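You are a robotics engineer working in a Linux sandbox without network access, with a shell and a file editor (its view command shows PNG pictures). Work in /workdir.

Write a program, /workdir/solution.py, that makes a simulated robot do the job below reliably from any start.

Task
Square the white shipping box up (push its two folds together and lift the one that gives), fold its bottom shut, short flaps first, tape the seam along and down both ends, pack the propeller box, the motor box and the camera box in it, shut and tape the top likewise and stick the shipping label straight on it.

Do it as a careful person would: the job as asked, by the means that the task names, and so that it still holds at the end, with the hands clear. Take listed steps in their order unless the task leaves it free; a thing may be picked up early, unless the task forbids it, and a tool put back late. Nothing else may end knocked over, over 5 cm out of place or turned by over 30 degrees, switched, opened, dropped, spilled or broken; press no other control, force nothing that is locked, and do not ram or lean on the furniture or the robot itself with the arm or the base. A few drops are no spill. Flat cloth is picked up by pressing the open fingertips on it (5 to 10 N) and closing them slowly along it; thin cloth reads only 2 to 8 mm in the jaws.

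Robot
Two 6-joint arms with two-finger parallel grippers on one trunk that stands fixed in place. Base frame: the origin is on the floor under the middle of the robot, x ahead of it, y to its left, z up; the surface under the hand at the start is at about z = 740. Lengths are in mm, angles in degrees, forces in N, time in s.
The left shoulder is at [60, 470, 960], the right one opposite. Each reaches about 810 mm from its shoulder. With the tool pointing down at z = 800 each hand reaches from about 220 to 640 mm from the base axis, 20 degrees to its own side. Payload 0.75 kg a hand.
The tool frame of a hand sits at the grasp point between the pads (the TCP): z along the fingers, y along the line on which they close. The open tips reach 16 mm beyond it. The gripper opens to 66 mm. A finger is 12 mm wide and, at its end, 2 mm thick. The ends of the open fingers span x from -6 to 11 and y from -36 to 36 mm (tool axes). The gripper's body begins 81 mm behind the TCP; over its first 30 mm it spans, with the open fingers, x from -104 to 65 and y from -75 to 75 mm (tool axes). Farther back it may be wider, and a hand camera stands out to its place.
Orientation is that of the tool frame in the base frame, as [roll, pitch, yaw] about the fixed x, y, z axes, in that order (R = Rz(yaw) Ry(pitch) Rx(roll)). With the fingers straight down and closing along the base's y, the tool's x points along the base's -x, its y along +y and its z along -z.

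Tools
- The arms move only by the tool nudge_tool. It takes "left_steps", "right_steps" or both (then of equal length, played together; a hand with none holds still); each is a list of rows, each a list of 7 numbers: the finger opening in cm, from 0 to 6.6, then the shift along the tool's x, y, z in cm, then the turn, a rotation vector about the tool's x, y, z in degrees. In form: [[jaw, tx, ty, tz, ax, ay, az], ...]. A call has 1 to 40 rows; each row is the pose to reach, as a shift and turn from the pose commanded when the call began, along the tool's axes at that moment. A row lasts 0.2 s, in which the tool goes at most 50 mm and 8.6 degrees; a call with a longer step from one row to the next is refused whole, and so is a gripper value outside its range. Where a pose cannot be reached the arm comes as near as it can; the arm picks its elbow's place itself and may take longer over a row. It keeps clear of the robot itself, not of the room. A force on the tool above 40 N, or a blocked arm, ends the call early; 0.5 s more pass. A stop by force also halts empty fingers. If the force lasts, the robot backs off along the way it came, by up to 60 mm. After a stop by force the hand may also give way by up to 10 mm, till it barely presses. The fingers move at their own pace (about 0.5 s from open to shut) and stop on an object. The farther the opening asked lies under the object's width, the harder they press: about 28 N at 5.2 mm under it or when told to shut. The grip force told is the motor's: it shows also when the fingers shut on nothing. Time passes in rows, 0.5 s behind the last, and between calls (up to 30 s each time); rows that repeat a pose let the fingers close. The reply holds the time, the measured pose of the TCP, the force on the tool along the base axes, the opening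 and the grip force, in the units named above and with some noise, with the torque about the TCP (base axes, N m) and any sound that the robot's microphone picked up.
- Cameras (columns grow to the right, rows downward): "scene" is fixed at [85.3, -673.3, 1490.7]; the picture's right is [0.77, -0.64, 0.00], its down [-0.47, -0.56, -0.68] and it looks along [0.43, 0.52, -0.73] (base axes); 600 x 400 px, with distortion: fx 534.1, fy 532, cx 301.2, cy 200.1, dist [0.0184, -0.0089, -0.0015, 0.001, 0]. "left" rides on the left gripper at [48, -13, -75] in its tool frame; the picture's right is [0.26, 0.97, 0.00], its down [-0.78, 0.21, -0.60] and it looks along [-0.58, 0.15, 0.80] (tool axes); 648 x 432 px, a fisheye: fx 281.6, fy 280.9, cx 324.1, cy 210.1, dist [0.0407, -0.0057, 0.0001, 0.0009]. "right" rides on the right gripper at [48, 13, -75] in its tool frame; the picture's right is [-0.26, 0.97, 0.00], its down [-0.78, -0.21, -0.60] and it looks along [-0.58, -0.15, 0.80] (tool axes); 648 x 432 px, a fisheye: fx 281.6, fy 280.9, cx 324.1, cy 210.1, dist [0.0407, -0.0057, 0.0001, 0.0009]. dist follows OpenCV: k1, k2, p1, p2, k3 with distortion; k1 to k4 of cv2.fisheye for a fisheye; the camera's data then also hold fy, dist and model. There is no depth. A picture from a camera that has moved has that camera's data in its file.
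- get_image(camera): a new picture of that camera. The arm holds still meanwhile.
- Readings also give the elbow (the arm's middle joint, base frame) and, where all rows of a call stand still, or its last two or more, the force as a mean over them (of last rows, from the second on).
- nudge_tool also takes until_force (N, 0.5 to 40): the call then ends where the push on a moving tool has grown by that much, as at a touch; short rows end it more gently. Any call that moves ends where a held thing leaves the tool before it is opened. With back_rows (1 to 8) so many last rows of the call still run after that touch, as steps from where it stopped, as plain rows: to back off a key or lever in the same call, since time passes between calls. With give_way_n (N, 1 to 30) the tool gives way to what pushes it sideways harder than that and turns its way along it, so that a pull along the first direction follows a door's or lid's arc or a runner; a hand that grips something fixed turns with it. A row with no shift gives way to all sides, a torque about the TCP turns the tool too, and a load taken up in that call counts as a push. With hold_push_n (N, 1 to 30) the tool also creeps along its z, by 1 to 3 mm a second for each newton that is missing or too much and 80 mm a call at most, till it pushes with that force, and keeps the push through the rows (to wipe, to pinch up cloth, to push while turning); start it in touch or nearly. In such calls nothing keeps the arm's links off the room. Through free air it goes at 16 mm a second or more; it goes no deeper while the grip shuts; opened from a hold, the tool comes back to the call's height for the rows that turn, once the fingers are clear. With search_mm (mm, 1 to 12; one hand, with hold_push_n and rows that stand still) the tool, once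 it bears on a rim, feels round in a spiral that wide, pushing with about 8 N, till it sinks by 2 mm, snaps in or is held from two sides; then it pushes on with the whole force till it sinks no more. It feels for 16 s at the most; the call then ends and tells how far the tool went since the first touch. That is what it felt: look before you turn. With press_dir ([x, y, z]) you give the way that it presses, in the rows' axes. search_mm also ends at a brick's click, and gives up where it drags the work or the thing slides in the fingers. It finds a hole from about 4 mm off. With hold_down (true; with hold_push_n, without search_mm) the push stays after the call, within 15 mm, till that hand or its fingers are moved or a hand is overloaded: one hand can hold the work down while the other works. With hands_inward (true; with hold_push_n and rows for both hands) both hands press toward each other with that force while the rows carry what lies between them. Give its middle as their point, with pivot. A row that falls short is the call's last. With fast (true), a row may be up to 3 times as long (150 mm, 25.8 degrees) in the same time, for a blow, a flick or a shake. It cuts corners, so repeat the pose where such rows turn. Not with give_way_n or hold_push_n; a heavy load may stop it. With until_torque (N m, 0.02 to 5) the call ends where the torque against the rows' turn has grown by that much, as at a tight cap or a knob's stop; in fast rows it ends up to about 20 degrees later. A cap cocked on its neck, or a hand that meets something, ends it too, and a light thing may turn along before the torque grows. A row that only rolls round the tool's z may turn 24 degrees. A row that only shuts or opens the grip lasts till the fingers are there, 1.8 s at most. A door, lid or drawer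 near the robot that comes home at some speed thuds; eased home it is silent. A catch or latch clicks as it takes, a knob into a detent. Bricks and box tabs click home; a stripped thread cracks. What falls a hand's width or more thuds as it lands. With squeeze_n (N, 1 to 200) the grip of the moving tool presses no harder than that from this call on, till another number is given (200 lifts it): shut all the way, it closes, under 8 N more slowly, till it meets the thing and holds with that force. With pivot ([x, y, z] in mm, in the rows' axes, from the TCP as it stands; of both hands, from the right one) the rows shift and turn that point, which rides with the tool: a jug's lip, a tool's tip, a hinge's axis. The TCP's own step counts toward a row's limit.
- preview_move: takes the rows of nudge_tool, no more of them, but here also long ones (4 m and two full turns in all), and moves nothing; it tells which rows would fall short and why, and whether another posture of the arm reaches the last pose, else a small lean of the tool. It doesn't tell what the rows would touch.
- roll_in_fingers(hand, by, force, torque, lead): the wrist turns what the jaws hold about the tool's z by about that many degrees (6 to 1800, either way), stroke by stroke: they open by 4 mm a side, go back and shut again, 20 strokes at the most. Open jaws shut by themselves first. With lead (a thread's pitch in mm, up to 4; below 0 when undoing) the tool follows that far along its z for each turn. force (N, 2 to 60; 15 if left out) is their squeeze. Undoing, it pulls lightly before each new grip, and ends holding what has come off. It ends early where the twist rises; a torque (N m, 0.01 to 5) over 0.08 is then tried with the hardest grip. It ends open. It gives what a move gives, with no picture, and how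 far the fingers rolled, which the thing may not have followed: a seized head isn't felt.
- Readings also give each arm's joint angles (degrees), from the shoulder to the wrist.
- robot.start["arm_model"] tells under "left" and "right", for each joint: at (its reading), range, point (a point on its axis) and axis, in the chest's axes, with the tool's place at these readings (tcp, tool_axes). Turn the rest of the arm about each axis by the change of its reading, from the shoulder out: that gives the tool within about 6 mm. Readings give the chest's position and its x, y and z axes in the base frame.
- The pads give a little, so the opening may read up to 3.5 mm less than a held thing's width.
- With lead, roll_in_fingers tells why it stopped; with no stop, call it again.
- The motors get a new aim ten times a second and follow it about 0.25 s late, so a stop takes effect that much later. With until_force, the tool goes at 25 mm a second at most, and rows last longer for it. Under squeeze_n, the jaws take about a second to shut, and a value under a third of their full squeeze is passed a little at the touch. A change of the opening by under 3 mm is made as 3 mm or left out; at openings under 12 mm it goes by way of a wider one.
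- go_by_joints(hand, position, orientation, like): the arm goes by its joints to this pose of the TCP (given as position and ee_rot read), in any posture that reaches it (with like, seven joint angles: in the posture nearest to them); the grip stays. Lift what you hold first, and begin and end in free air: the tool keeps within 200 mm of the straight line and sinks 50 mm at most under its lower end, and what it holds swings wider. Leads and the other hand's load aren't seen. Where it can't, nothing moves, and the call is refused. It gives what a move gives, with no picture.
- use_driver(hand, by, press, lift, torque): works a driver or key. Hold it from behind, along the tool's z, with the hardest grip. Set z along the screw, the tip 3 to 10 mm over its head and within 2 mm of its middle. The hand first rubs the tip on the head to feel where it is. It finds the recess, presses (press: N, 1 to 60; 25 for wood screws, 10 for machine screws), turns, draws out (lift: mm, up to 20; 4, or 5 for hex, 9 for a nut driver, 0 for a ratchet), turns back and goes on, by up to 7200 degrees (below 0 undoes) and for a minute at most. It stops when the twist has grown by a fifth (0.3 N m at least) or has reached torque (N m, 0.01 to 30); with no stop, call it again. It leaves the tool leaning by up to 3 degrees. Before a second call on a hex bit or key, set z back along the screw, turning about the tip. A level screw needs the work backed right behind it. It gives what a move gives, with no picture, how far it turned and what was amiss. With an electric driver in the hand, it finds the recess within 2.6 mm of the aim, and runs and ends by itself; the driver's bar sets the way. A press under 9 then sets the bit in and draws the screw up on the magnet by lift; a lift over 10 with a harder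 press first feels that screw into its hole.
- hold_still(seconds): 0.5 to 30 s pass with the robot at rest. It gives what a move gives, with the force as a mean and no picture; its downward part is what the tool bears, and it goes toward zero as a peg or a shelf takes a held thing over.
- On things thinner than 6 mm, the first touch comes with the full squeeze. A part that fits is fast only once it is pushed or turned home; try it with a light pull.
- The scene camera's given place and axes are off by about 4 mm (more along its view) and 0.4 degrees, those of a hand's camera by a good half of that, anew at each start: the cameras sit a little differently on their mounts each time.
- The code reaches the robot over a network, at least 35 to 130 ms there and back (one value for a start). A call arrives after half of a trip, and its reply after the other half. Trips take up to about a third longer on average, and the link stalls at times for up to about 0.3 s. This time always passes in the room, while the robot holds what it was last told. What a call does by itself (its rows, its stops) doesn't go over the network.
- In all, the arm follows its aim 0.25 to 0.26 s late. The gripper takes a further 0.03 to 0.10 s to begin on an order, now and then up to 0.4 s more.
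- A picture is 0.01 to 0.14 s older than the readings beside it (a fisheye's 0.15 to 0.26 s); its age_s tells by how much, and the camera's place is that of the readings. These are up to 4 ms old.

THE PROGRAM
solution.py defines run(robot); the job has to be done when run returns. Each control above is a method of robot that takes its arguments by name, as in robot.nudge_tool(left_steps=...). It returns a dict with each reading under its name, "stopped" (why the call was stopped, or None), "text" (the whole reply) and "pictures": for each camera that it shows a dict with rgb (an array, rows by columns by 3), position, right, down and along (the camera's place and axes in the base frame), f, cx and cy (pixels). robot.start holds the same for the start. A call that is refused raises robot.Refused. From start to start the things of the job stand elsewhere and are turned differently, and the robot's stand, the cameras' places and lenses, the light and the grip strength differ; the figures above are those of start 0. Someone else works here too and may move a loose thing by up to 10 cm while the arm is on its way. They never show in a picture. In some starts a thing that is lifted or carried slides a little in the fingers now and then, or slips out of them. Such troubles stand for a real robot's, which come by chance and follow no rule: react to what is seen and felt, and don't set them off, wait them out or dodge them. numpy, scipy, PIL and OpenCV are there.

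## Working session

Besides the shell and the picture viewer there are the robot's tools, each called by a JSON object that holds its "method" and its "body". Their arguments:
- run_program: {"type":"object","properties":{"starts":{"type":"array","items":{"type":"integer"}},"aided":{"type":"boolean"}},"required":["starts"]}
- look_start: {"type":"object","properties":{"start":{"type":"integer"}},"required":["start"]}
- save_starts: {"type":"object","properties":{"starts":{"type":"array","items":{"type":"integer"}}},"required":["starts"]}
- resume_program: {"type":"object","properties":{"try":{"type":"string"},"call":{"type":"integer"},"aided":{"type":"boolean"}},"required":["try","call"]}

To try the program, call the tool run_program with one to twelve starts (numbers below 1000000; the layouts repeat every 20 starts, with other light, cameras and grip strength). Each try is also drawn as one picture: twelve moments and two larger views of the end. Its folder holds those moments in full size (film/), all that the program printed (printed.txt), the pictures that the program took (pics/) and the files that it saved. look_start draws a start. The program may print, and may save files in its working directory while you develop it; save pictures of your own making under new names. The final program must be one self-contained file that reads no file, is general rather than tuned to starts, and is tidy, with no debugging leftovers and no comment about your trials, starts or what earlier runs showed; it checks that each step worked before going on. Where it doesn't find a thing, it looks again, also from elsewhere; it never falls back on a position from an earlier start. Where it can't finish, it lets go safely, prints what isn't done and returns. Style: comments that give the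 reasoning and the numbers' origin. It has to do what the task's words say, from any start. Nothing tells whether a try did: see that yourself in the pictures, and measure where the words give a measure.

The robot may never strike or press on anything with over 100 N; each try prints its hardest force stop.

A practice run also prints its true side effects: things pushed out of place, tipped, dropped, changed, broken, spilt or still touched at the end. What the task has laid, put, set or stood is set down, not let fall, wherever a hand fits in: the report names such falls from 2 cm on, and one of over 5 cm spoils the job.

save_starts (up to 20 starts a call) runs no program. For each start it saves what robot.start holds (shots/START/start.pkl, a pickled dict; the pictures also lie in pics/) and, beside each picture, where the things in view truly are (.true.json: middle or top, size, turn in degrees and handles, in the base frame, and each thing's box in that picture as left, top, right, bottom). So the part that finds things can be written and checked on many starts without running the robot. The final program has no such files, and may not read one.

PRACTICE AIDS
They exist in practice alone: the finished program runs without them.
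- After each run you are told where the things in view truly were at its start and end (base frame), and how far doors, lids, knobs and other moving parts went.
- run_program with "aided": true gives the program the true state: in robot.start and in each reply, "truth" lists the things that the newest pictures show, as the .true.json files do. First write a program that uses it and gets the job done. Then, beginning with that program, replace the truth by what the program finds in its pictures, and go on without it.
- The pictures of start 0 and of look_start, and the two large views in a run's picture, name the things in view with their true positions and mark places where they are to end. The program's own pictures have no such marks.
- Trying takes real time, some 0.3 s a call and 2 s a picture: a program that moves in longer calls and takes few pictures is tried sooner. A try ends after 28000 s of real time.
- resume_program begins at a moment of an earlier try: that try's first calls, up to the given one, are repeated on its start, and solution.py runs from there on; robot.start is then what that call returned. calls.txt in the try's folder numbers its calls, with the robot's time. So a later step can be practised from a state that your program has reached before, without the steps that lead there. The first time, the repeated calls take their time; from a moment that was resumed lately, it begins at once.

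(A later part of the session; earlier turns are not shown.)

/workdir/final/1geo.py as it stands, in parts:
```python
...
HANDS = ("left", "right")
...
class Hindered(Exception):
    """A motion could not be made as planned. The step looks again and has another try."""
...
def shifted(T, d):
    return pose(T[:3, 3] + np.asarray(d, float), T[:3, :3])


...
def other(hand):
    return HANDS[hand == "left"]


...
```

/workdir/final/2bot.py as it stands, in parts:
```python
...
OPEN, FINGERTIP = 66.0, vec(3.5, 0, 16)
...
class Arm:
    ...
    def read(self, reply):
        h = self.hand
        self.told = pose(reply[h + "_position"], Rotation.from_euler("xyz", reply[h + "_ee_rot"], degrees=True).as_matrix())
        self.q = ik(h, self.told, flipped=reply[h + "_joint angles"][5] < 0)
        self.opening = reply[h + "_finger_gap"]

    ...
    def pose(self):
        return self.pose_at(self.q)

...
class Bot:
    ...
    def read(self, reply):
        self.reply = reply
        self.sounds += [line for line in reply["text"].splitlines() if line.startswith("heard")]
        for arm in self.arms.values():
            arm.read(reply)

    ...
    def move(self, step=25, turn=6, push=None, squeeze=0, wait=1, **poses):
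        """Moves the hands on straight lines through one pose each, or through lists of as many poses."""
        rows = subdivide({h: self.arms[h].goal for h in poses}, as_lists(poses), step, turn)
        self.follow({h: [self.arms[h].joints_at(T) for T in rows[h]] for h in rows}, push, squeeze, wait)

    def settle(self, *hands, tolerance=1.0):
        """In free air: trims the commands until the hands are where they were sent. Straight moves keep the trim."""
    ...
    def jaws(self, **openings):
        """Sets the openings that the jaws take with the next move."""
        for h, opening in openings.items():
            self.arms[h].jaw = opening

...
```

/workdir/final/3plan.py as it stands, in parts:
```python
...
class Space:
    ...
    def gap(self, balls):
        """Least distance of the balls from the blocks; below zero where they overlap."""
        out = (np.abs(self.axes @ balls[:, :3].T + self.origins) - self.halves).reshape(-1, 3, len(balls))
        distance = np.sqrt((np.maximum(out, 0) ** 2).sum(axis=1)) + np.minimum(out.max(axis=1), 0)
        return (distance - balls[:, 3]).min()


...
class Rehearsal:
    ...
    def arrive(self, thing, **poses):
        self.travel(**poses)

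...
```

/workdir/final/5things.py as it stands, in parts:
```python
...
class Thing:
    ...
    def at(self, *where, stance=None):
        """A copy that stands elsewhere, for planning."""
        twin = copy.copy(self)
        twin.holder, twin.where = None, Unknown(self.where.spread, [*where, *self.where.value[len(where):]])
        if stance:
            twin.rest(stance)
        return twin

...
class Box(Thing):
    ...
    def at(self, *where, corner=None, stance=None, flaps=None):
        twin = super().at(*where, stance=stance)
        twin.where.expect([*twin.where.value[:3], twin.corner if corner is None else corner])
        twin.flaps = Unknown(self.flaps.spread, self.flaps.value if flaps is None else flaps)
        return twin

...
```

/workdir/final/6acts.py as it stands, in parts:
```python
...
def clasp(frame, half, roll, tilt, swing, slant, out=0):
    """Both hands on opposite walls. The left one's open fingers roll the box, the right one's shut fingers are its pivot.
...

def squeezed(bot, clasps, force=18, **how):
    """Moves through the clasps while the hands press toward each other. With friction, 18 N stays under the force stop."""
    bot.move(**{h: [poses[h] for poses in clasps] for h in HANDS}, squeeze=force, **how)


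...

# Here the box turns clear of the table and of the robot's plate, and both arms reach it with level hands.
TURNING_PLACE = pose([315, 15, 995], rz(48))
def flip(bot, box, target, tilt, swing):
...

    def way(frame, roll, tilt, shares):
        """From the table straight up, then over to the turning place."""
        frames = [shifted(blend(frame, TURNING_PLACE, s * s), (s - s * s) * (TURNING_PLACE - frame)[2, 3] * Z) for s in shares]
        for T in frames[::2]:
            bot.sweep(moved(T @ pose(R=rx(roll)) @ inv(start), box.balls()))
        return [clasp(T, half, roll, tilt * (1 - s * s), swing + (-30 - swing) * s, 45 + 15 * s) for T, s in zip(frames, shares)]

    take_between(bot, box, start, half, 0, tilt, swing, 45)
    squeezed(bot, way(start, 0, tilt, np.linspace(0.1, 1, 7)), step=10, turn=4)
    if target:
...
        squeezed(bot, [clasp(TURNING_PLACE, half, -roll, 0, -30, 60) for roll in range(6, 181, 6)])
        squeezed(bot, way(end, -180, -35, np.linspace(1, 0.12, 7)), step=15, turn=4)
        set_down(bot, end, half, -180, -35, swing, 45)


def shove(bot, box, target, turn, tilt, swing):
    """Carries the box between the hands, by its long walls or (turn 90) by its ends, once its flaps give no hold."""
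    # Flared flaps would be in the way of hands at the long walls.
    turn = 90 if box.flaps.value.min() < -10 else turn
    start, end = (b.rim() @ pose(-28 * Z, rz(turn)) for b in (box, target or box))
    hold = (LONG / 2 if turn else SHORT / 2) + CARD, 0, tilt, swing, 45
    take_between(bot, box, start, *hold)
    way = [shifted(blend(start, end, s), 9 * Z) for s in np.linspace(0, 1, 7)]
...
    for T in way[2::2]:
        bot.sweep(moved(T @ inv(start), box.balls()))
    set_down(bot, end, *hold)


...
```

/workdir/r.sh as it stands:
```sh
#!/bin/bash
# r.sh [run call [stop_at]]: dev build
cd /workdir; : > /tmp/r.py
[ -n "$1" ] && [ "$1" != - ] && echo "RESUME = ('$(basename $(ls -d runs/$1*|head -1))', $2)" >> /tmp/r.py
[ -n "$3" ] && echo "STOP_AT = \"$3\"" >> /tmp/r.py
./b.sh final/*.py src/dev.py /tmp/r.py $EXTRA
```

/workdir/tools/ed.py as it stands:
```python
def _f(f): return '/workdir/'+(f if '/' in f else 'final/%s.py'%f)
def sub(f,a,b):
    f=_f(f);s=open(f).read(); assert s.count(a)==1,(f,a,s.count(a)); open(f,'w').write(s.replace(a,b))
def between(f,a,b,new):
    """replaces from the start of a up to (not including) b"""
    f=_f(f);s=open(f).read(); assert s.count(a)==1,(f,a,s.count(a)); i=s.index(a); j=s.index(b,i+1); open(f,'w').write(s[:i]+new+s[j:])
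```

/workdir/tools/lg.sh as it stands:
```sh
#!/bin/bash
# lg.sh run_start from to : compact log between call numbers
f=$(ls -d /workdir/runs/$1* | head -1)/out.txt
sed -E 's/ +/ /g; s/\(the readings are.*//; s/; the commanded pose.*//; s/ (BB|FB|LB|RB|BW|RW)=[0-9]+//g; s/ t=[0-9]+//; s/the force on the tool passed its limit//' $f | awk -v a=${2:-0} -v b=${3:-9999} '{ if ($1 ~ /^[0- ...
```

```bash
cd /workdir; python3 - <<'E'
exec(open('/workdir/tools/ed.py').read())
s=open('final/6acts.py').read()
a=s.index('def squeezed('); b=s.index('# Here the box turns clear')
s=s[:a]+'''def squeezed(bot, clasps, force=18, step=15):
    """Moves through the clasps while the hands press toward each other. With friction, 18 N stays under the force stop.

    A halt at each clasp keeps the arms in step. If one trailed by a centimetre, the box would swing on a single left finger.
    """
    for poses in clasps:
        bot.move(**poses, squeeze=force, step=step, turn=5)
        wanted, found = (gap(at["left"], at["right"])[0] for at in (poses, {h: bot.pose(h) for h in HANDS}))
        if found < wanted - 14:
            raise Hindered("the box is not between the hands")


def take_between(bot, box, *hold):
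    bot.jaws(left=OPEN, right=0)
    bot.arrive(box, **clasp(*hold, 25))
    bot.settle(*HANDS)
    bot.move(**clasp(*hold), step=5)
    for force in (6, 12, 18):
        squeezed(bot, [clasp(*hold)], force)


def set_down(bot, frame, *hold):
    lowered = clasp(shifted(frame, -3 * Z), *hold)
    squeezed(bot, [lowered], step=4)
    # Shut fingers can cling to the wall and draw the box after them.
    bot.jaws(right=12)
    bot.move(**{h: [lowered[h]] * 4 for h in HANDS})
    bot.move(**clasp(frame, *hold, 25), step=6)


'''+s[b:]
open('final/6acts.py','w').write(s)
sub('6acts','np.linspace(0.1, 1, 7)), step=10, turn=4)','np.linspace(0.1, 1, 8)))')
sub('6acts','for roll in range(6, 181, 6)])','for roll in range(20, 181, 20)])')
sub('6acts','np.linspace(1, 0.12, 7)), step=15, turn=4)','np.linspace(0.9, 0.12, 8)))')
sub('6acts','''    squeezed(bot, [clasp(way[0], *hold)], step=5)
    squeezed(bot, [clasp(T, *hold) for T in way], step=15)
''','''    squeezed(bot, [clasp(T, *hold) for T in way], step=8)
''')
E
sed -n '/^def flip/,/^def flare/p' final/6acts.py; EXTRA="" ./r.sh
```

```text
def flip(bot, box, target, tilt, swing):
    """Turns the box over between the hands, which hold the long walls at its centre of weight, 68 mm from the bottom."""
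    half, start = SHORT / 2 + CARD, box.rim() @ pose(-64 * Z)

    def way(frame, roll, tilt, shares):
        """From the table straight up, then over to the turning place."""
        frames = [shifted(blend(frame, TURNING_PLACE, s * s), (s - s * s) * (TURNING_PLACE - frame)[2, 3] * Z) for s in shares]
        for T in frames[::2]:
            bot.sweep(moved(T @ pose(R=rx(roll)) @ inv(start), box.balls()))
        return [clasp(T, half, roll, tilt * (1 - s * s), swing + (-30 - swing) * s, 45 + 15 * s) for T, s in zip(frames, shares)]

    take_between(bot, box, start, half, 0, tilt, swing, 45)
    squeezed(bot, way(start, 0, tilt, np.linspace(0.1, 1, 8)))
    if target:
        end = target.ground() @ pose(68 * Z)
        squeezed(bot, [clasp(TURNING_PLACE, half, -roll, 0, -30, 60) for roll in range(20, 181, 20)])
        squeezed(bot, way(end, -180, -35, np.linspace(0.9, 0.12, 8)))
        set_down(bot, end, half, -180, -35, swing, 45)


def shove(bot, box, target, turn, tilt, swing):
    """Carries the box between the hands, by its long walls or (turn 90) by its ends, once its flaps give no hold."""
    # Flared flaps would be in the way of hands at the long walls.
    turn = 90 if box.flaps.value.min() < -10 else turn
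    start, end = (b.rim() @ pose(-28 * Z, rz(turn)) for b in (box, target or box))
    hold = (LONG / 2 if turn else SHORT / 2) + CARD, 0, tilt, swing, 45
    take_between(bot, box, start, *hold)
    way = [shifted(blend(start, end, s), 9 * Z) for s in np.linspace(0, 1, 7)]
    squeezed(bot, [clasp(T, *hold) for T in way], step=8)
    for T in way[2::2]:
        bot.sweep(moved(T @ inv(start), box.balls()))
    set_down(bot, end, *hold)


def flare(bot, box, slants):
built 2562
```

{"method": "run_program", "body": {"starts": [50,41,43], "aided": true}}

```text
start 50: the program ran to its end; ended at 1140 s after 617 calls; force stops 0; side effects: none; picture: runs/129_start50/film.png
truly, at the start (base frame, mm): white shipping box middle [383.0, -180.0, 742.0], turned -90.0 degrees; propeller box middle [393.0, 55.0, 755.0], turned -88.0 degrees; white shipping box inside top [338.0, -180.0, 818.0], turned -90.0 degrees; motor box middle [300.0, 5.0, 760.0], turned -86.0 degrees; camera box middle [284.0, 125.0, 757.0], turned -41.0 degrees; shipping label middle [515.0, 85.0, 815.0], turned -90.0 degrees; white shipping box back top flap middle [472.0, -330.0, 751.0], turned to 0.0 degrees (shut 90.0, open 0.0); white shipping box back wall middle [383.0, -330.0, 751.0], turned to 178.0 degrees (shut 90.0, open 0.0); white shipping box front top flap middle [472.0, -180.0, 742.0], turned to 0.0 degrees (shut 90.0, open 0.0); white shipping box left top flap middle [468.0, -145.0, 748.0], turned to 0.0 degrees (shut 90.0, open 0.0); white shipping box left wall middle [383.0, -145.0, 748.0], turned to 2.0 degrees (shut 90.0, open 0.0); white shipping box back bottom flap middle [294.0, -330.0, 751.0], turned to 0.0 degrees (shut 90.0, open 0.0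); label feeder middle [541.0, 85.0, 777.0], turned -90.0 degrees; white shipping box front bottom flap middle [294.0, -180.0, 742.0], turned to 0.0 degrees (shut 90.0, open 0.0); white shipping box left bottom flap middle [298.0, -145.0, 748.0], turned to 0.0 degrees (shut 90.0, open 0.0); blue tape gun middle [419.0, -566.0, 769.0], turned 10.0 degrees
truly, at the end (base frame, mm): white shipping box middle [235.0, 122.0, 854.0], turned 1.0 degrees; white shipping box inside top [312.0, 167.0, 850.0], turned 1.0 degrees; camera box middle [509.0, 242.0, 757.0], turned 45.0 degrees; shipping label middle [515.0, 85.0, 815.0], turned -90.0 degrees; white shipping box right bottom flap middle [317.0, 169.0, 927.0], turned to 89.8 degrees (shut 90.0, open 0.0); white shipping box right wall middle [317.0, 122.0, 965.0], turned to 87.4 degrees (shut 90.0, open 0.0); white shipping box front bottom flap middle [273.0, 173.0, 852.0], turned to 90.1 degrees (shut 90.0, open 0.0); white shipping box back bottom flap middle [350.0, 173.0, 855.0], turned to 89.9 degrees (shut 90.0, open 0.0); nose camera middle [282.0, 480.0, 750.0], turned -90.0 degrees; green clip-in battery middle [380.0, 447.0, 754.0], turned -90.0 degrees; purple flight controller middle [280.0, 550.0, 745.0], turned -90.0 degrees; white shipping box left bottom flap middle [307.0, 169.0, 780.0], turned to 90.0 degrees (shut 90.0, open 0.0); white shipping box back wall middle [389.0, 123.0, 853.0], turned to 92.6 degrees (shut 90.0, open 0.0); top plate middle [383.0, 540.0, 747.0], turned -90.0 degrees; white shipping box right top flap middle [318.0, 37.0, 963.0], turned to 3.4 degrees (shut 90.0, open 0.0); blue tape gun middle [418.0, -696.0, 769.0], turned 11.0 degrees
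truly, parts that move: white shipping box back top flap turns from 90 (shut) to 0 (open) degrees: 0 at the start, -1.6 to 2.3 on the way, 1.2 at the end; white shipping box back wall turns from 90 (shut) to 0 (open) degrees: 178 at the start, 49.1 to 178 on the way, 92.6 at the end; white shipping box front top flap turns from 90 (shut) to 0 (open) degrees: 0 at the start, -0.8 to 3.2 on the way, 1 at the end; white shipping box left top flap turns from 90 (shut) to 0 (open) degrees: 0 at the start, 0 to 1.1 on the way, 0.9 at the end; white shipping box left wall turns from 90 (shut) to 0 (open) degrees: 2 at the start, 2 to 130.9 on the way, 87.4 at the end; white shipping box back bottom flap turns from 90 (shut) to 0 (open) degrees: 0 at the start, -1.6 to 90.4 on the way, 89.9 at the end; white shipping box front bottom flap turns from 90 (shut) to 0 (open) degrees: 0 at the start, 0 to 90.4 on the way, 90.1 at the end; white shipping box left bottom flap turns from 90 (shut) to 0 (open) degrees: 0 at the start, -1.3 to 154.5 on the way, 90 at the end
While trying to lay the tape gun ready: the tape gun has been moved.
Giving up: cannot find the shipping box. Not done: bend the long top flaps out; pack the propeller box; pack t

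start 41: the program ran to its end; ended at 1329 s after 776 calls; force stops 0; side effects: none; picture: runs/129_start41/film.png
truly, at the start (base frame, mm): white shipping box middle [346.0, -149.0, 742.0], turned -60.0 degrees; propeller box middle [339.0, 127.0, 755.0], turned -83.0 degrees; white shipping box inside top [307.0, -171.0, 818.0], turned -60.0 degrees; motor box middle [257.0, 23.0, 760.0], turned 11.0 degrees; camera box middle [233.0, 169.0, 757.0], turned -111.0 degrees; shipping label middle [504.0, 105.0, 815.0], turned -96.0 degrees; white shipping box back wall middle [420.0, -280.0, 751.0], turned to 178.0 degrees (shut 90.0, open 0.0); white shipping box back top flap middle [497.0, -236.0, 751.0], turned to 0.0 degrees (shut 90.0, open 0.0); white shipping box back bottom flap middle [343.0, -324.0, 751.0], turned to 0.0 degrees (shut 90.0, open 0.0); label feeder middle [530.0, 102.0, 777.0], turned -96.0 degrees; white shipping box left top flap middle [403.0, -77.0, 748.0], turned to 0.0 degrees (shut 90.0, open 0.0); blue tape gun middle [388.0, -489.0, 769.0], turned 13.0 degrees; white shipping box left wall middle [329.0, -119.0, 748.0], turned to 2.0 degrees (shut 90.0, open 0.0); white shipping box front top flap middle [424.0, -106.0, 742.0], turned to 0.0 degrees (shut 90.0, open 0.0); white shipping box front bottom flap middle [269.0, -193.0, 742.0], turned to 0.0 degrees (shut 90.0, open 0.0); leaflet middle [733.0, -315.0, 873.0], turned -90.0 degrees
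truly, at the end (base frame, mm): white shipping box middle [343.0, -125.0, 793.0], turned 145.0 degrees; shipping label middle [403.0, -34.0, 845.0], turned -124.0 degrees; blue tape gun middle [383.0, -488.0, 769.0], turned 14.0 degrees; green clip-in battery middle [330.0, 447.0, 754.0], turned -90.0 degrees; nose camera middle [232.0, 480.0, 750.0], turned -90.0 degrees; purple flight controller middle [230.0, 550.0, 745.0], turned -90.0 degrees; top plate middle [333.0, 540.0, 747.0], turned -90.0 degrees; red trainer propeller middle [481.0, 500.0, 750.0], turned 0.0 degrees; speed controller deck middle [275.0, 660.0, 752.0], turned -90.0 degrees
truly, parts that move: white shipping box back wall turns from 90 (shut) to 0 (open) degrees: 178 at the start, 49.5 to 178 on the way, 92.6 at the end; white shipping box back top flap turns from 90 (shut) to 0 (open) degrees: 0 at the start, -65.8 to 90.4 on the way, 90.2 at the end; white shipping box back bottom flap turns from 90 (shut) to 0 (open) degrees: 0 at the start, -1 to 90.3 on the way, 90 at the end; white shipping box left top flap turns from 90 (shut) to 0 (open) degrees: 0 at the start, 0 to 152.4 on the way, 90.3 at the end; white shipping box left wall turns from 90 (shut) to 0 (open) degrees: 2 at the start, 2 to 130.5 on the way, 87.4 at the end; white shipping box front top flap turns from 90 (shut) to 0 (open) degrees: 0 at the start, -64.3 to 90.4 on the way, 90.2 at the end; white shipping box front bottom flap turns from 90 (shut) to 0 (open) degrees: 0 at the start, -0.2 to 90.5 on the way, 89.9 at the end; white shipping box left bottom flap turns from 90 (shut) to 0 (open) degrees: 0 at the start, -1.6 to 155 on the way, 89.7 at the end
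The box is packed, taped and labelled.

start 43: the program ran to its end; ended at 2236 s after 1209 calls; force stops 0; side effects: none; picture: runs/129_start43/film.png
truly, at the start (base frame, mm): white shipping box middle [305.0, -140.0, 742.0], turned -87.0 degrees; propeller box middle [365.0, 80.0, 755.0], turned -74.0 degrees; white shipping box inside top [261.0, -143.0, 818.0], turned -87.0 degrees; motor box middle [236.0, 114.0, 760.0], turned 98.0 degrees; camera box middle [264.0, 275.0, 757.0], turned 118.0 degrees; shipping label middle [487.0, 36.0, 815.0], turned -115.0 degrees; white shipping box back top flap middle [403.0, -285.0, 751.0], turned to 0.0 degrees (shut 90.0, open 0.0); white shipping box back wall middle [314.0, -290.0, 751.0], turned to 178.0 degrees (shut 90.0, open 0.0); white shipping box right top flap middle [401.0, -320.0, 744.0], turned to -0.0 degrees (shut 90.0, open 0.0); white shipping box front top flap middle [394.0, -135.0, 742.0], turned to 0.0 degrees (shut 90.0, open 0.0); white shipping box left top flap middle [388.0, -100.0, 748.0], turned to 0.0 degrees (shut 90.0, open 0.0); white shipping box right wall middle [316.0, -325.0, 744.0], turned to 2.0 degrees (shut 90.0, open 0.0); white shipping box left wall middle [303.0, -105.0, 748.0], turned to 2.0 degrees (shut 90.0, open 0.0); white shipping box back bottom flap middle [225.0, -295.0, 751.0], turned to 0.0 degrees (shut 90.0, open 0.0); white shipping box right bottom flap middle [231.0, -330.0, 744.0], turned to -0.0 degrees (shut 90.0, open 0.0); white shipping box front bottom flap middle [216.0, -146.0, 742.0], turned to 0.0 degrees (shut 90.0, open 0.0)
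truly, at the end (base frame, mm): white shipping box middle [325.0, -164.0, 792.0], turned 145.0 degrees; shipping label middle [387.0, -74.0, 845.0], turned -124.0 degrees; blue tape gun middle [422.0, -659.0, 769.0], turned 11.0 degrees; green clip-in battery middle [330.0, 497.0, 754.0], turned -90.0 degrees; nose camera middle [231.0, 530.0, 750.0], turned -90.0 degrees; purple flight controller middle [230.0, 600.0, 745.0], turned -90.0 degrees; top plate middle [333.0, 590.0, 747.0], turned -90.0 degrees; red trainer propeller middle [481.0, 550.0, 750.0], turned 0.0 degrees
truly, parts that move: white shipping box back top flap turns from 90 (shut) to 0 (open) degrees: 0 at the start, -63.4 to 90.3 on the way, 90.2 at the end; white shipping box back wall turns from 90 (shut) to 0 (open) degrees: 178 at the start, 49.4 to 178 on the way, 91.3 at the end; white shipping box right top flap turns from 90 (shut) to 0 (open) degrees: -0 at the start, -0 to 151.5 on the way, 89.9 at the end; white shipping box front top flap turns from 90 (shut) to 0 (open) degrees: 0 at the start, -69.8 to 90.3 on the way, 90.2 at the end; white shipping box left top flap turns from 90 (shut) to 0 (open) degrees: 0 at the start, -0.2 to 153.4 on the way, 89.9 at the end; white shipping box right wall turns from 90 (shut) to 0 (open) degrees: 2 at the start, 2 to 130.6 on the way, 88.7 at the end; white shipping box left wall turns from 90 (shut) to 0 (open) degrees: 2 at the start, 2 to 130.6 on the way, 88.7 at the end; white shipping box back bottom flap turns from 90 (shut) to 0 (open) degrees: 0 at the start, -1.5 to 90.3 on the way, 90 at the end
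While trying to put the tape gun back: the tape gun has been moved.
While trying to put the tape gun back: the tape gun has been moved.
While trying to put the tape gun back: the tape gun has been moved.
While trying to put the tape gun back: the tape gun has been moved.
While trying to put the tape gun back: the tape gun has been moved.
While trying to put the tape gun back: the tape gun has been moved.
While trying to put the tape gun back: the tape gun has been moved.
```

```bash
cd /workdir; W=150 tools/lg.sh 129_start50 480 900; echo; W=170 tools/lg.sh 129_start43 900 1300 | tail -40
```

```text
 505 put tape g room 24 ()
 521 look on flaps [351. -44.1 55.3 87.3] fl [90. 90. 91. 89.] met 0.77 | off [-3.5 -3.2 -0.5] yaw -34.0 tilt 90 LW=87
 tape ############... ###########.... ##################################### facing 0.67 -0.47
STEP 531 turn the box over cpu=57
 531 flip shippi room 15 (50, -30) [333. -45. 75. 87.3]
PRINT Giving up: cannot find the shipping box. Not done: bend the long top flaps out; pack the propeller box; pack the motor box; pack the camera box;
END 617 cpu=87

 946 look tape gun [ 425.8 -652.6 769. ] 12.8 met 0.55 | off [3.8 6.4 0. ] yaw 11.0 tilt 0
STEP 946 put the tape gun back cpu=229
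 946 pick tape g room 70 ()
PRINT While trying to put the tape gun back: the tape gun has been moved.
 share (5, 2, 8) 54 0.74
 960 look on bottom [364.8 -95.8 55.7 91.2] fl [90. 90. 90. 90.] met 0.78 | off [-2.1 4. 0.2] yaw 145.0 tilt 90 BT=90 FT=90 LT=90 LW=89 RT=90
 1010 look tape gun [ 425.7 -652.8 769. ] 12.7 met 0.55 | off [3.7 6.2 0. ] yaw 11.0 tilt 0
STEP 1010 put the tape gun back cpu=242
 1010 pick tape g room 70 ()
PRINT While trying to put the tape gun back: the tape gun has been moved.
 share (5, 2, 8) 54 0.74
 1024 look on bottom [364.8 -95.4 55.6 91.2] fl [90. 90. 90. 90.] met 0.79 | off [-2.2 4.4 0.2] yaw 145.0 tilt 90 BT=90 FT=90 LT=90 LW=89 RT=90
 1074 look tape gun [ 424.3 -649.1 769. ] 5.8 met 0.44 | off [2.3 9.9 0. ] yaw 11.0 tilt 0
STEP 1074 put the tape gun back cpu=256
 1074 pick tape g room 77 ()
PRINT While trying to put the tape gun back: the tape gun has been moved.
 share (5, 2, 8) 54 0.74
 1085 look on bottom [365.1 -95.6 55.6 91.2] fl [89. 90. 90. 90.] met 0.79 | off [-1.9 4.2 0.2] yaw 145.0 tilt 90 BT=90 FT=90 LT=90 LW=89 RT=90
 1135 look tape gun [ 425.9 -652.9 769. ] 12.6 met 0.51 | off [3.9 6.1 0. ] yaw 11.0 tilt 0
STEP 1135 put the tape gun back cpu=269
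 1135 pick tape g room 70 ()
PRINT While trying to put the tape gun back: the tape gun has been moved.
 share (5, 2, 8) 54 0.74
 1150 look on bottom [364.9 -95.6 55.6 91.3] fl [89. 90. 91. 90.] met 0.80 | off [-2.1 4.1 0.2] yaw 145.0 tilt 90 BT=90 FT=90 LT=90 LW=89 RT=90
 1200 look tape gun [ 426.2 -652.9 769. ] 12.7 met 0.53 | off [4.2 6.1 0. ] yaw 11.0 tilt 0
STEP 1200 put the tape gun back cpu=284
 1200 pick tape g room 70 ()
PRINT While trying to put the tape gun back: the tape gun has been moved.
END 1209 cpu=284
```

```bash
cd /workdir; cat tools/off.py; W=170 tools/lg.sh 129_start43 0 1300 | grep -n "gun\|tape g\|survey" | head -20; ls runs/129_start43/pics | tail -8;  ls runs/129_start50/pics | grep png | awk -F_ '$1>570 && $1<640' | tr '\n' ' '
```

```text
"""offline view of a run: J=load(run,state); shot(n); draw(shots,things)"""
import sys,pickle,glob,json,os
from PIL import Image,ImageDraw
for f in sorted(glob.glob('/workdir/final/[1-9]*.py')): exec(compile(open(f).read(),f,'exec'))
np.set_printoptions(suppress=True,linewidth=200,precision=1)
class Unpick(pickle.Unpickler):
    def persistent_load(s,k): return None if k=='robot' else globals()[k]
def load(run,n):
    global RUN,CAMS
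    RUN=glob.glob('/workdir/runs/%s*'%run)[0];CAMS=pickle.load(open(RUN+'/cams.pkl','rb'))
    J=Job.__new__(Job);J.scant=SCANT;J.doubted=None;J.__dict__.update(Unpick(open(RUN+'/state%d.pkl'%n,'rb')).load());upgrade(J);return J
def shot(n):
    cam,T,*B=CAMS[n];P=sorted((p for p in glob.glob(RUN+'/pics/*.png') if '/000_' not in p),key=lambda p:int(p.split('/')[-1].split('_')[0]));f=P[sorted(CAMS).index(n)-len(CAMS)][:-4];assert f.endswith(cam),(f,cam);pic=json.load(open(f+'.json'));pic['rgb']=np.array(Image.open(f+'.png').convert('RGB'))
    pic.setdefault('model','pinhole')
    s=Shot(pic,lambda:T,[],B[0] if B else np.array([[0,0,-9000,1.]]));s.n=n;return s
PAL=np.array([(0,110,0),(255,255,255),(255,255,0),(255,0,0),(0,0,255),(255,140,0),(90,90,90),(0,0,0),(140,80,20)],np.uint8)
def draw(shots,things,others=(),kinds=True,cols=None,reach=3,out='/workdir/v/m.png',crop=None):
    rows=[]
    for s in shots:
        im=s.rgb.copy();pts=[]
        for t,(solid,P,N,off) in edge_matches(s,things,others,reach).items():
            for p,o in zip(s.pixels(P),off):
                if np.isfinite(p).all(): cv2.circle(im,(int(round(p[0])),int(round(p[1]))),1,(0,255,255) if abs(o)<1.5 else (255,0,255),-1);pts.append(p)
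        ims=[im]+([PAL[s.kind]] if kinds else [])
        if crop and pts:
            c=np.clip(np.mean(pts,axis=0),crop/2,np.array(im.shape[1::-1])-crop/2).astype(int);ims=[i[c[1]-crop//2:c[1]+crop//2,c[0]-crop//2:c[0]+crop//2] for i in ims]
        else: ims=[np.pad(i,((0,432-i.shape[0]),(0,648-i.shape[1]),(0,0))) for i in ims]
        ims[0]=cv2.putText(np.ascontiguousarray(ims[0]),str(s.n),(3,14),0,0.5,(255,255,0));rows.append(np.hstack(ims))
    cols=cols or 1;rows+=[rows[0]*0]*(-len(rows)%cols)
    Image.fromarray(np.vstack([np.hstack(rows[k:k+cols]) for k in range(0,len(rows),cols)])).save(out)
exec(open('/workdir/tools/why.py').read())
def upgrade(job):
    for t in [job.gun, job.gun_home]:
        if t.stance is None: t.rest('plate')
    for w in job.wares:
        if w.stance is None: w.__dict__.update({k: v for k, v in Ware(w.name, tuple(int(x) for x in w.size), w.shapes[0][1], w.slot).__dict__.items() if k in ('colour', 'stances', 'stance')})
1: survey 0.86 0.78 0.51 0.82 0.64 0.79 [ 303.7 -136.9 3.9 2.7] [ 1.2 -0.1 0.2 -1.9 2.4 -2.7] [-0.7 -0.4 0.2 4.1 -1.2 1.8]
2:STEP 51 lay the tape gun ready cpu=9
3: 51 pick tape g room 69 ()
4: 68 hold tape gun [ 447.7 -494.5 768.7] 2.1 met 0.23 | off [ 7.7 4.5 -0.3] yaw 1.0 tilt 0 moved [0. 0. 0.] [0. 0. 0.]
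5: 69 put tape g room 53 ()
6: 70 hold tape gun [ 443.2 -492.6 828.5] 2.6 met 0.63 | off [ 3.2 3.4 -1.5] yaw 2.0 tilt 18 moved [-0.6 0. 4. ] [ 0. -26.6 0. ]
7: 72 hold tape gun [ 419. -657.2 841.5] 10.1 met 0.45 | off [ 4. 3.8 17.5] yaw 10.0 tilt 18 moved [0. 0. 0.] [0. 0. 0.]
8: 129 look tape gun [ 423.7 -657.7 769. ] 11.0 met 0.52 | 
35: 330 pick tape g room 25 ()
38: 387 put tape g room 24 ()
78: 679 pick tape g room 29 ()
81: 738 put tape g room 25 ()
90:STEP 819 put the tape gun back cpu=203
91: 819 pick tape g room 68 ()
92:PRINT While trying to put the tape gun back: the tape gun has been moved.
95: 883 look tape gun [ 425.7 -652.9 769. ] 12.8 met 0.53 | off [3.7 6.1 0. ] yaw 11.0 tilt 0
96:STEP 883 put the tape gun back cpu=216
97: 883 pick tape g room 70 ()
98:PRINT While trying to put the tape gun back: the tape gun has been moved.
101: 946 look tape gun [ 425.8 -652.6 769. ] 12.8 met 0.55 | off [3.8 6.4 0. ] yaw 11.0 tilt 0
989_right.json
989_right.png
991_right.json
991_right.png
994_scene.json
994_scene.png
998_right.json
998_right.png
572_scene.png 573_left.png 574_right.png 578_left.png 579_right.png 580_scene.png 620_scene.png 621_left.png 622_right.png 626_left.png 628_left.png 630_left.png 632_left.png 634_left.png 636_left.png 638_left.png 
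```

```bash
cd /workdir; cat final/4see.py
```

```text
# ---------------------------------------------------------------------------------------------------------------
# Seeing. Things are convex solids of known size and colour. Their outlines are matched to the edges in the
# pictures, and one least-squares fit places the things and the cameras (and so corrects the arms' readings).

MAT, WHITE, YELLOW, RED, BLUE, ORANGE, OTHER, UNSEEN, BROWN = range(9)
TAPE = ORANGE, YELLOW, BROWN    # in the shade it is paler, and in the mat's green light less red


def project(cam, pose_cam, pts):
    """Pixels of base-frame points; NaN for those that the lens does not show."""
    p = apply(inv(pose_cam), np.atleast_2d(pts))
    k = cam["dist"]
    if cam["model"] == "fisheye":
        r = np.maximum(np.hypot(p[:, 0], p[:, 1]), 1e-9)
        t = np.arctan2(r, p[:, 2])
        t2 = t * t
        s = t * (1 + t2 * (k[0] + t2 * (k[1] + t2 * (k[2] + t2 * k[3])))) / r
        x, y = p[:, 0] * s, p[:, 1] * s
    else:
        z = np.maximum(p[:, 2], 1.0)
        a, b = np.clip(p[:, 0] / z, -1.5, 1.5), np.clip(p[:, 1] / z, -1.5, 1.5)
        r2 = a * a + b * b
        s = 1 + r2 * (k[0] + r2 * (k[1] + r2 * k[4]))
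        x = a * s + 2 * k[2] * a * b + k[3] * (r2 + 2 * a * a)
        y = b * s + k[2] * (r2 + 2 * b * b) + 2 * k[3] * a * b
    return np.column_stack([cam["f"] * x + cam["cx"], cam["fy"] * y + cam["cy"]])


def rays(cam, pose_cam, px):
    px = np.asarray(px, float).reshape(-1, 1, 2)
    K = np.array([[cam["f"], 0, cam["cx"]], [0, cam["fy"], cam["cy"]], [0, 0, 1]])
    undistort = cv2.fisheye.undistortPoints if cam["model"] == "fisheye" else cv2.undistortPoints
    n = undistort(px, K, np.asarray(cam["dist"], float)).reshape(-1, 2)
    d = np.column_stack([n, np.ones(len(n))])
    return d / np.linalg.norm(d, axis=1, keepdims=True) @ pose_cam[:3, :3].T


def told_pose(cam):
    R = np.column_stack([cam["right"], cam["down"], cam["along"]])
    u, _, vt = np.linalg.svd(R)
    return pose(cam["position"], u @ vt)


def colours(rgb):
    """Colour class of each pixel. Logarithms of channel ratios do not change with brightness."""
    level = np.log(cv2.GaussianBlur(rgb, (0, 0), 0.8).astype(np.float32) + 4)
    green = level[..., 1]
    r, b = level[..., 0] - green, level[..., 2] - green
    mat = (r + b < -0.25) & (r + b > -0.7) & (np.abs(r - b + 0.13) < 0.33)
    lit = green > 3.5
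    shade = np.median(green[mat & lit]) if (mat & lit).sum() > 3000 else 4.7
    kinds = {MAT: mat & lit,
             WHITE: (np.abs(r + b) < 0.2) & (np.abs(r - b) < 0.33) & (green > shade - 0.1),
             YELLOW: (b < -0.5) & (r < -0.27 * b) & (r > -0.2),
             ORANGE: (b < -0.47) & (r > -0.27 * b) & (r < -0.9 * b),
             RED: (r > 0.35) & (b > -0.4 * r) & (b < 0.3),
             BLUE: (b - r > 0.6) & (b > 0.22),
             BROWN: (r - b > 0.42) & (r > 0) & lit}
    return np.select(list(kinds.values()), list(kinds), OTHER).astype(np.uint8)


class Shot:
    """A picture, and the camera's pose as a function of the unknowns. `balls` cover the robot."""

    def __init__(self, picture, carrier, unknowns, balls):
        self.lens, self.rgb, self.carrier = picture, picture["rgb"], carrier
        self.play = Unknown([0.7] * 3 + [0.12] * 3)
        self.unknowns = [*unknowns, self.play]
        height, width = self.rgb.shape[:2]
        coarse = np.mgrid[2:height:4, 2:width:4][::-1].transpose(1, 2, 0)
        T = self.frames()[0]
        sight = self.sight = rays(picture, T, coarse)
        balls = balls[np.linalg.norm(balls[:, :3] - T[:3, 3], axis=1) > balls[:, 3] + 12]
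        to_ball = balls[:, :3] - T[:3, 3]
        distance = np.linalg.norm(to_ball, axis=1)
        cover = np.cos(np.arcsin(balls[:, 3] / distance) + np.radians(1.5))
        hidden = (sight @ (to_ball.T / distance) > cover).any(axis=1)
        # The fisheyes are black beyond some 63 degrees from their axis.
        hidden |= sight @ T[:3, 2] < np.cos(np.radians(61))
        self.kind = colours(self.rgb)
        self.kind[cv2.resize(hidden.reshape(coarse.shape[:2]).astype(np.uint8), (width, height), interpolation=cv2.INTER_NEAREST) > 0] = UNSEEN

    def frames(self):
        return [self.carrier() @ nudged(self.play.value)]

    def pixels(self, points):
        return project(self.lens, self.frames()[0], points)

    def kind_at(self, px):
        px = np.clip(px, -9, 9999).astype(np.float32)
        return cv2.remap(self.kind, px[..., 0], px[..., 1], cv2.INTER_NEAREST, borderValue=UNSEEN)

    def covered_by(self, things):
        """Which of the sight lines, one to every fourth pixel each way, meet the things."""
        eye = self.frames()[0][:3, 3]
        cones = [outline(apply(T, cuboid(2 * half)), eye)[1] for thing in things for T, half in thing.blocks()]
        return np.any([within(normals, self.sight) for normals in cones], axis=0)


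def outline(corners, eye):
    """The silhouette of a convex solid: its corners from the eye, and outward normals of the planes through its sides."""
    sight = corners - eye
    middle = sight.mean(axis=0)
    flat = sight @ axes_zx(middle, [0.3, 0.9, 0.1])
    flat = 1000 * flat[:, :2] / np.maximum(flat[:, 2:], 5)
    ring = sight[cv2.convexHull(flat.astype(np.float32), returnPoints=False).ravel()]
    normals = np.cross(ring, np.roll(ring, -1, axis=0))
    normals /= np.maximum(np.linalg.norm(normals, axis=1, keepdims=True), 1e-9)
    return ring, normals * -np.sign(normals @ middle)[:, None]


def within(normals, sight):
    return (sight @ normals.T < 0).all(axis=1)


def border(inside, outside):
    """Where along lines of half-pixel steps the one kind lies 2.5 to 4 pixels before and the other as far after."""
    return inside[:, :-16] & inside[:, 3:-13] & outside[:, 16:] & outside[:, 13:-3]


def edge_matches(shot, things, others, reach):
    """Samples the things' outlines and seeks each sample's edge up to `reach` pixels along its normal.

    Gives per thing: the solid's number, the point, its normal, and how far out the edge was seen (pixels; NaN if not).
    """
    T, f = shot.frames()[0], shot.lens["f"]
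    eye = T[:3, 3]
    cones = [(thing, k, colour, *outline(corners, eye)) for thing in [*things, *others] for k, (corners, colour) in enumerate(thing.solids())]
    found = {}
    for thing in things:
        parts = []
        for owner, k, colour, ring, normals in cones:
            if owner is thing:
                side = np.roll(ring, -1, axis=0) - ring
                ends = np.cumsum(np.linalg.norm(np.cross(ring, side), axis=1) / (ring ** 2).sum(axis=1) * f)
                along = np.interp(np.arange(2.0, ends[-1], 4.0), np.r_[0, ends], np.arange(len(ends) + 1))
                i = along.astype(int)
                parts.append(np.column_stack([ring[i] + (along - i)[:, None] * side[i], normals[i], np.tile([k, colour], (len(i), 1))]))
        sight, normal, (solid, colour) = (lambda a: (a[:, :3], a[:, 3:6], a[:, 6:].T.astype(int)))(np.vstack(parts))
        pixel = np.linalg.norm(sight, axis=1, keepdims=True) / f
        free = sight @ T[:3, 2] > 0.3 * f * pixel[:, 0]
        for out in (0.3, 4 + reach / 2):
            for cone in cones:
                free &= ~within(cone[4], sight + out * pixel * normal)
        px = project(shot.lens, T, eye + sight)
        free &= shot.kind_at(px[None])[0] != UNSEEN if len(px) else free
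        if free.sum() < 3:
            continue
        sight, normal, solid, colour, pixel, px = (a[free] for a in (sight, normal, solid, colour, pixel, px))
        across = project(shot.lens, T, eye + sight + pixel * normal) - px
        steps = np.arange(-reach - 4, reach + 4.1, 0.5)
        line = (px[:, None] + across[:, None] * steps[:, None]).astype(np.float32)
        kind = shot.kind_at(line)
        own = kind == colour[:, None]
        edge = border(own, ~own & (kind != UNSEEN))
        # In the shade, white card has no colour of its own but stands out against the mat; so does the gun's hub against its roll.
        for shaded, around in (WHITE, MAT), (BLUE, TAPE):
            edge |= border(own | (kind == OTHER), np.isin(kind, around)) & (colour[:, None] == shaded)
        rgb = cv2.remap(shot.rgb, line[..., 0], line[..., 1], cv2.INTER_LINEAR).astype(np.float32)
        change = np.linalg.norm(rgb[:, 10:-6] - rgb[:, 6:-10], axis=2)
        steps = steps[8:-8]
        score = change * edge * np.exp(-(steps / reach) ** 2)
        rows, j = np.arange(len(px)), np.clip(score.argmax(axis=1), 1, len(steps) - 2)
        before, peak, after = (change[rows, j + d] for d in (-1, 0, 1))
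        offset = steps[j] + 0.5 * np.clip(0.5 * (before - after) / np.minimum(before - 2 * peak + after, -1e-3), -1, 1)
        good = (score.max(axis=1) > 8) & (peak >= np.maximum(before, after) - 2)
        found[thing] = (solid, eye + sight, normal, np.where(good, offset, np.nan))
    return found


def twists(owner, columns, size):
    """How the owner's frames shift and turn (about the origin) with each of the free unknowns."""
    back = np.array([inv(T) for T in owner.frames()])
    out = np.zeros((len(back), 6, size))
    for unknown in owner.unknowns:
        for k, column in enumerate(columns.get(unknown, ())):
            unknown.value[k] += 1e-3
            D = (np.array(owner.frames()) @ back - np.eye(4)) / 1e-3
            unknown.value[k] -= 1e-3
            out[:, :, column] = np.column_stack([D[:, :3, 3], D[:, 2, 1], D[:, 0, 2], D[:, 1, 0]])
    return out


def adjust(matches, free, scatter):
    """One robust Gauss-Newton step on the `free` unknowns. `matches` holds what edge_matches gave for each shot."""
    ends = np.cumsum([len(u.value) for u in free])
    columns = {u: range(end - len(u.value), end) for u, end in zip(free, ends)}
    moves = {thing: twists(thing, columns, ends[-1]) for thing in {t for found in matches.values() for t in found}}
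    J, offsets = [np.zeros((0, ends[-1]))], [np.zeros(0)]
    for shot, found in matches.items():
        eye, camera = shot.frames()[0][:3, 3], twists(shot, columns, ends[-1])
        for thing, match in found.items():
            solid, point, normal, offset = (a[np.isfinite(match[3])] for a in match)
            slope = normal * shot.lens["f"] / np.linalg.norm(point - eye, axis=1, keepdims=True)
            J.append(np.einsum("ni,nik->nk", np.hstack([slope, np.cross(point, slope)]), (moves[thing] - camera)[solid]))
            offsets.append(offset)
    J, offsets = np.vstack(J), np.concatenate(offsets)
    firm = np.concatenate([u.spread for u in free]) ** -2.0
    pull = firm * np.concatenate([u.expected - u.value for u in free])
    step = np.zeros(ends[-1])
    for soft in scatter * vec(4, 2, 1.4, 1, 1):
        weight = 1 / (soft ** 2 + (offsets - J @ step) ** 2) / 3
        normal_matrix = J.T @ (weight[:, None] * J) + np.diag(firm)
        step = np.linalg.solve(normal_matrix, J.T @ (weight * offsets) + pull)
    doubt = np.sqrt(np.diag(np.linalg.inv(normal_matrix)))
    for u in free:
        u.value += step[columns[u]]
        u.doubt = doubt[columns[u]]


# How far (pixels) the edges are sought in each round of a fit.
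NEAR, WIDE = (14, 10, 7, 5, 3, 3), (28, 20, 14, 10, 7, 5, 3, 3)


def fit(shots, things, others=(), also=(), reaches=NEAR):
    """Fits the things (and the unknowns in `also`) to the shots; each then has the share of its outline that was met."""
    free = [u for thing in things for u in thing.unknowns] + [shot.play for shot in shots] + list(also)
    for reach in reaches:
        matches = {shot: edge_matches(shot, things, others, reach) for shot in shots}
        adjust(matches, free, max(0.5, reach / 7))
    for thing in things:
        offsets = np.concatenate([found[thing][3] for found in matches.values() if thing in found] + [np.full(10, np.nan)])
        thing.met = np.mean(np.abs(np.nan_to_num(offsets, nan=9)) < 1.5)


def seek(shots, thing, cell=4.0):
    """Copies of the thing, where its cross-sections have its colour in all shots and their surroundings have not.

    End for end a thing may look much the same, so each third of a full turn has its own copy.
    """
    turns, solids = thing.turns, thing.at(0, 0, 0).solids()
    rim = int(max(np.linalg.norm(corners[:, :2], axis=1).max() for corners, _ in solids) / cell) + 7
    xs, ys = (np.arange(low - rim * cell, high + rim * cell, cell) for low, high in thing.region)
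    scores = np.zeros((len(turns), len(xs), len(ys)), np.float32)
    for z, colour in thing.levels:
        grid = np.stack([*np.meshgrid(xs, ys, indexing="ij"), np.full(scores.shape[1:], z)], axis=2).reshape(-1, 3)
        votes, voters = np.full(scores.shape[1:], 0.1, np.float32), np.full(scores.shape[1:], 0.3, np.float32)
        for shot in shots:
            kind = shot.kind_at(shot.pixels(grid).reshape(len(xs), len(ys), 2))
            votes += (kind == colour) | (kind == OTHER) & thing.shaded
            voters += kind != UNSEEN
        # Closing fills in the lettering.
        cover, section = cv2.morphologyEx(votes / voters, cv2.MORPH_CLOSE, np.ones((7, 7), np.uint8)), []
        for corners in (corners for corners, c in solids if c == colour):
            height = corners[:, 2] - z
            section += [p for p, h in zip(corners, height) if abs(h) < 7]
            section += [a + (b - a) * ha / (ha - hb) for a, ha in zip(corners, height) for b, hb in zip(corners, height) if ha < 0 < hb]
        for k, turn in enumerate(turns):
            ring = cv2.convexHull(np.round(16 * ((np.array(section) @ rz(turn).T)[:, 1::-1] / cell + rim)).astype(np.int32))
            body = cv2.fillConvexPoly(np.zeros((2 * rim + 1,) * 2, np.uint8), ring, 1, shift=4)
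            around = cv2.dilate(body, np.ones((9, 9), np.uint8)) - body
            inner = body - cv2.erode(body, np.ones((13, 13), np.uint8))
            scores[k] += cv2.filter2D(cover ** 2, -1, inner / inner.sum() - around / around.sum())
    count = max(1, round(np.ptp(turns) / 120))
    for sector, score in zip(np.array_split(turns, count), np.array_split(scores[:, rim:-rim, rim:-rim], count)):
        k, i, j = np.unravel_index(score.argmax(), score.shape)
        yield thing.at(xs[i + rim], ys[j + rim], sector[k])


def blobs(shot, thing):
    """Sight lines (camera axes) to patches on the mat that have the thing's colour and about its size."""
    (corners, colour), T = thing.shapes[0], shot.frames()[0]
    patch = cv2.morphologyEx((shot.kind == colour).astype(np.uint8), cv2.MORPH_CLOSE, np.ones((5, 5), np.uint8))
    found = []
    for contour in cv2.findContours(patch, cv2.RETR_EXTERNAL, cv2.CHAIN_APPROX_SIMPLE)[0]:
        moments = cv2.moments(cv2.convexHull(contour))
        if moments["m00"] < 100:
            continue
        px = vec(moments["m10"], moments["m01"]) / moments["m00"]
        sight = rays(shot.lens, T, px)[0]
        distance = (thing.height - T[2, 3]) / min(sight[2], -0.05)
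        ring = contour[:, 0] - px
        around = shot.kind_at((px + ring * (1 + 5 / np.linalg.norm(ring + 1e-3, axis=1, keepdims=True)))[None])
        area = moments["m00"] * (distance / shot.lens["f"]) ** 2 / np.prod(np.ptp(corners, axis=0)[:2])
        if np.mean(around == MAT) > 0.6 and 0.5 < area < 2.5 and distance < 1100:
            found.append((sight @ T[:3, :3], T[:3, 3] + distance * sight))
    return found


def rough_fit(shots, goods, unknowns):
    """A first correction of the readings, which may be 8 degrees off, from the middles of the coloured boxes."""
    seen = {(shot, thing): blobs(shot, thing) for shot in shots for thing in goods}
    for thing in goods:
        spots = np.array([spot[:2] for shot in shots for _, spot in seen[shot, thing]]).reshape(-1, 2)
        spots = spots[(np.abs(spots - [400, 150]) < [300, 350]).all(axis=1)]
        if len(spots):
            support = np.exp(-np.linalg.norm(spots[:, None] - spots, axis=2) ** 2 / 60 ** 2).sum(axis=1)
            thing.where.expect([*spots[support.argmax()], 0])
    for gate in (80, 50, 30, 20, 12):
        matches = {shot: {} for shot in shots}
        for (shot, thing), patches in seen.items():
            T, middle = shot.frames()[0], thing.frame()[:3, 3]
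            axes = axes_zx(middle - T[:3, 3], T[:3, 0])
            for sight, _ in patches:
                offset = shot.lens["f"] * (T[:3, :3] @ sight) @ axes[:, :2]
                if np.linalg.norm(offset) < gate:
                    matches[shot][thing] = (np.zeros(2, int), np.array([middle, middle]), axes[:, :2].T, offset)
        adjust(matches, [thing.where for thing in goods] + unknowns, gate / 10)


def share(shots, points, colour, outward=None):
    """The share of the points that have this colour (or one of these) in some shot, among those that any shot shows.

    Points on a face with the normal `outward` count only in the shots that face it.
    """
    facing = [shot for shot in shots if outward is None or unit(shot.frames()[0][:3, 3] - points.mean(axis=0)) @ outward > 0.3]
    kinds = np.array([shot.kind_at(shot.pixels(points)[None])[0] for shot in facing] + [np.full(len(points), UNSEEN)])
    return np.isin(kinds, colour).any(axis=0).sum() / max((kinds != UNSEEN).any(axis=0).sum(), 1)
```

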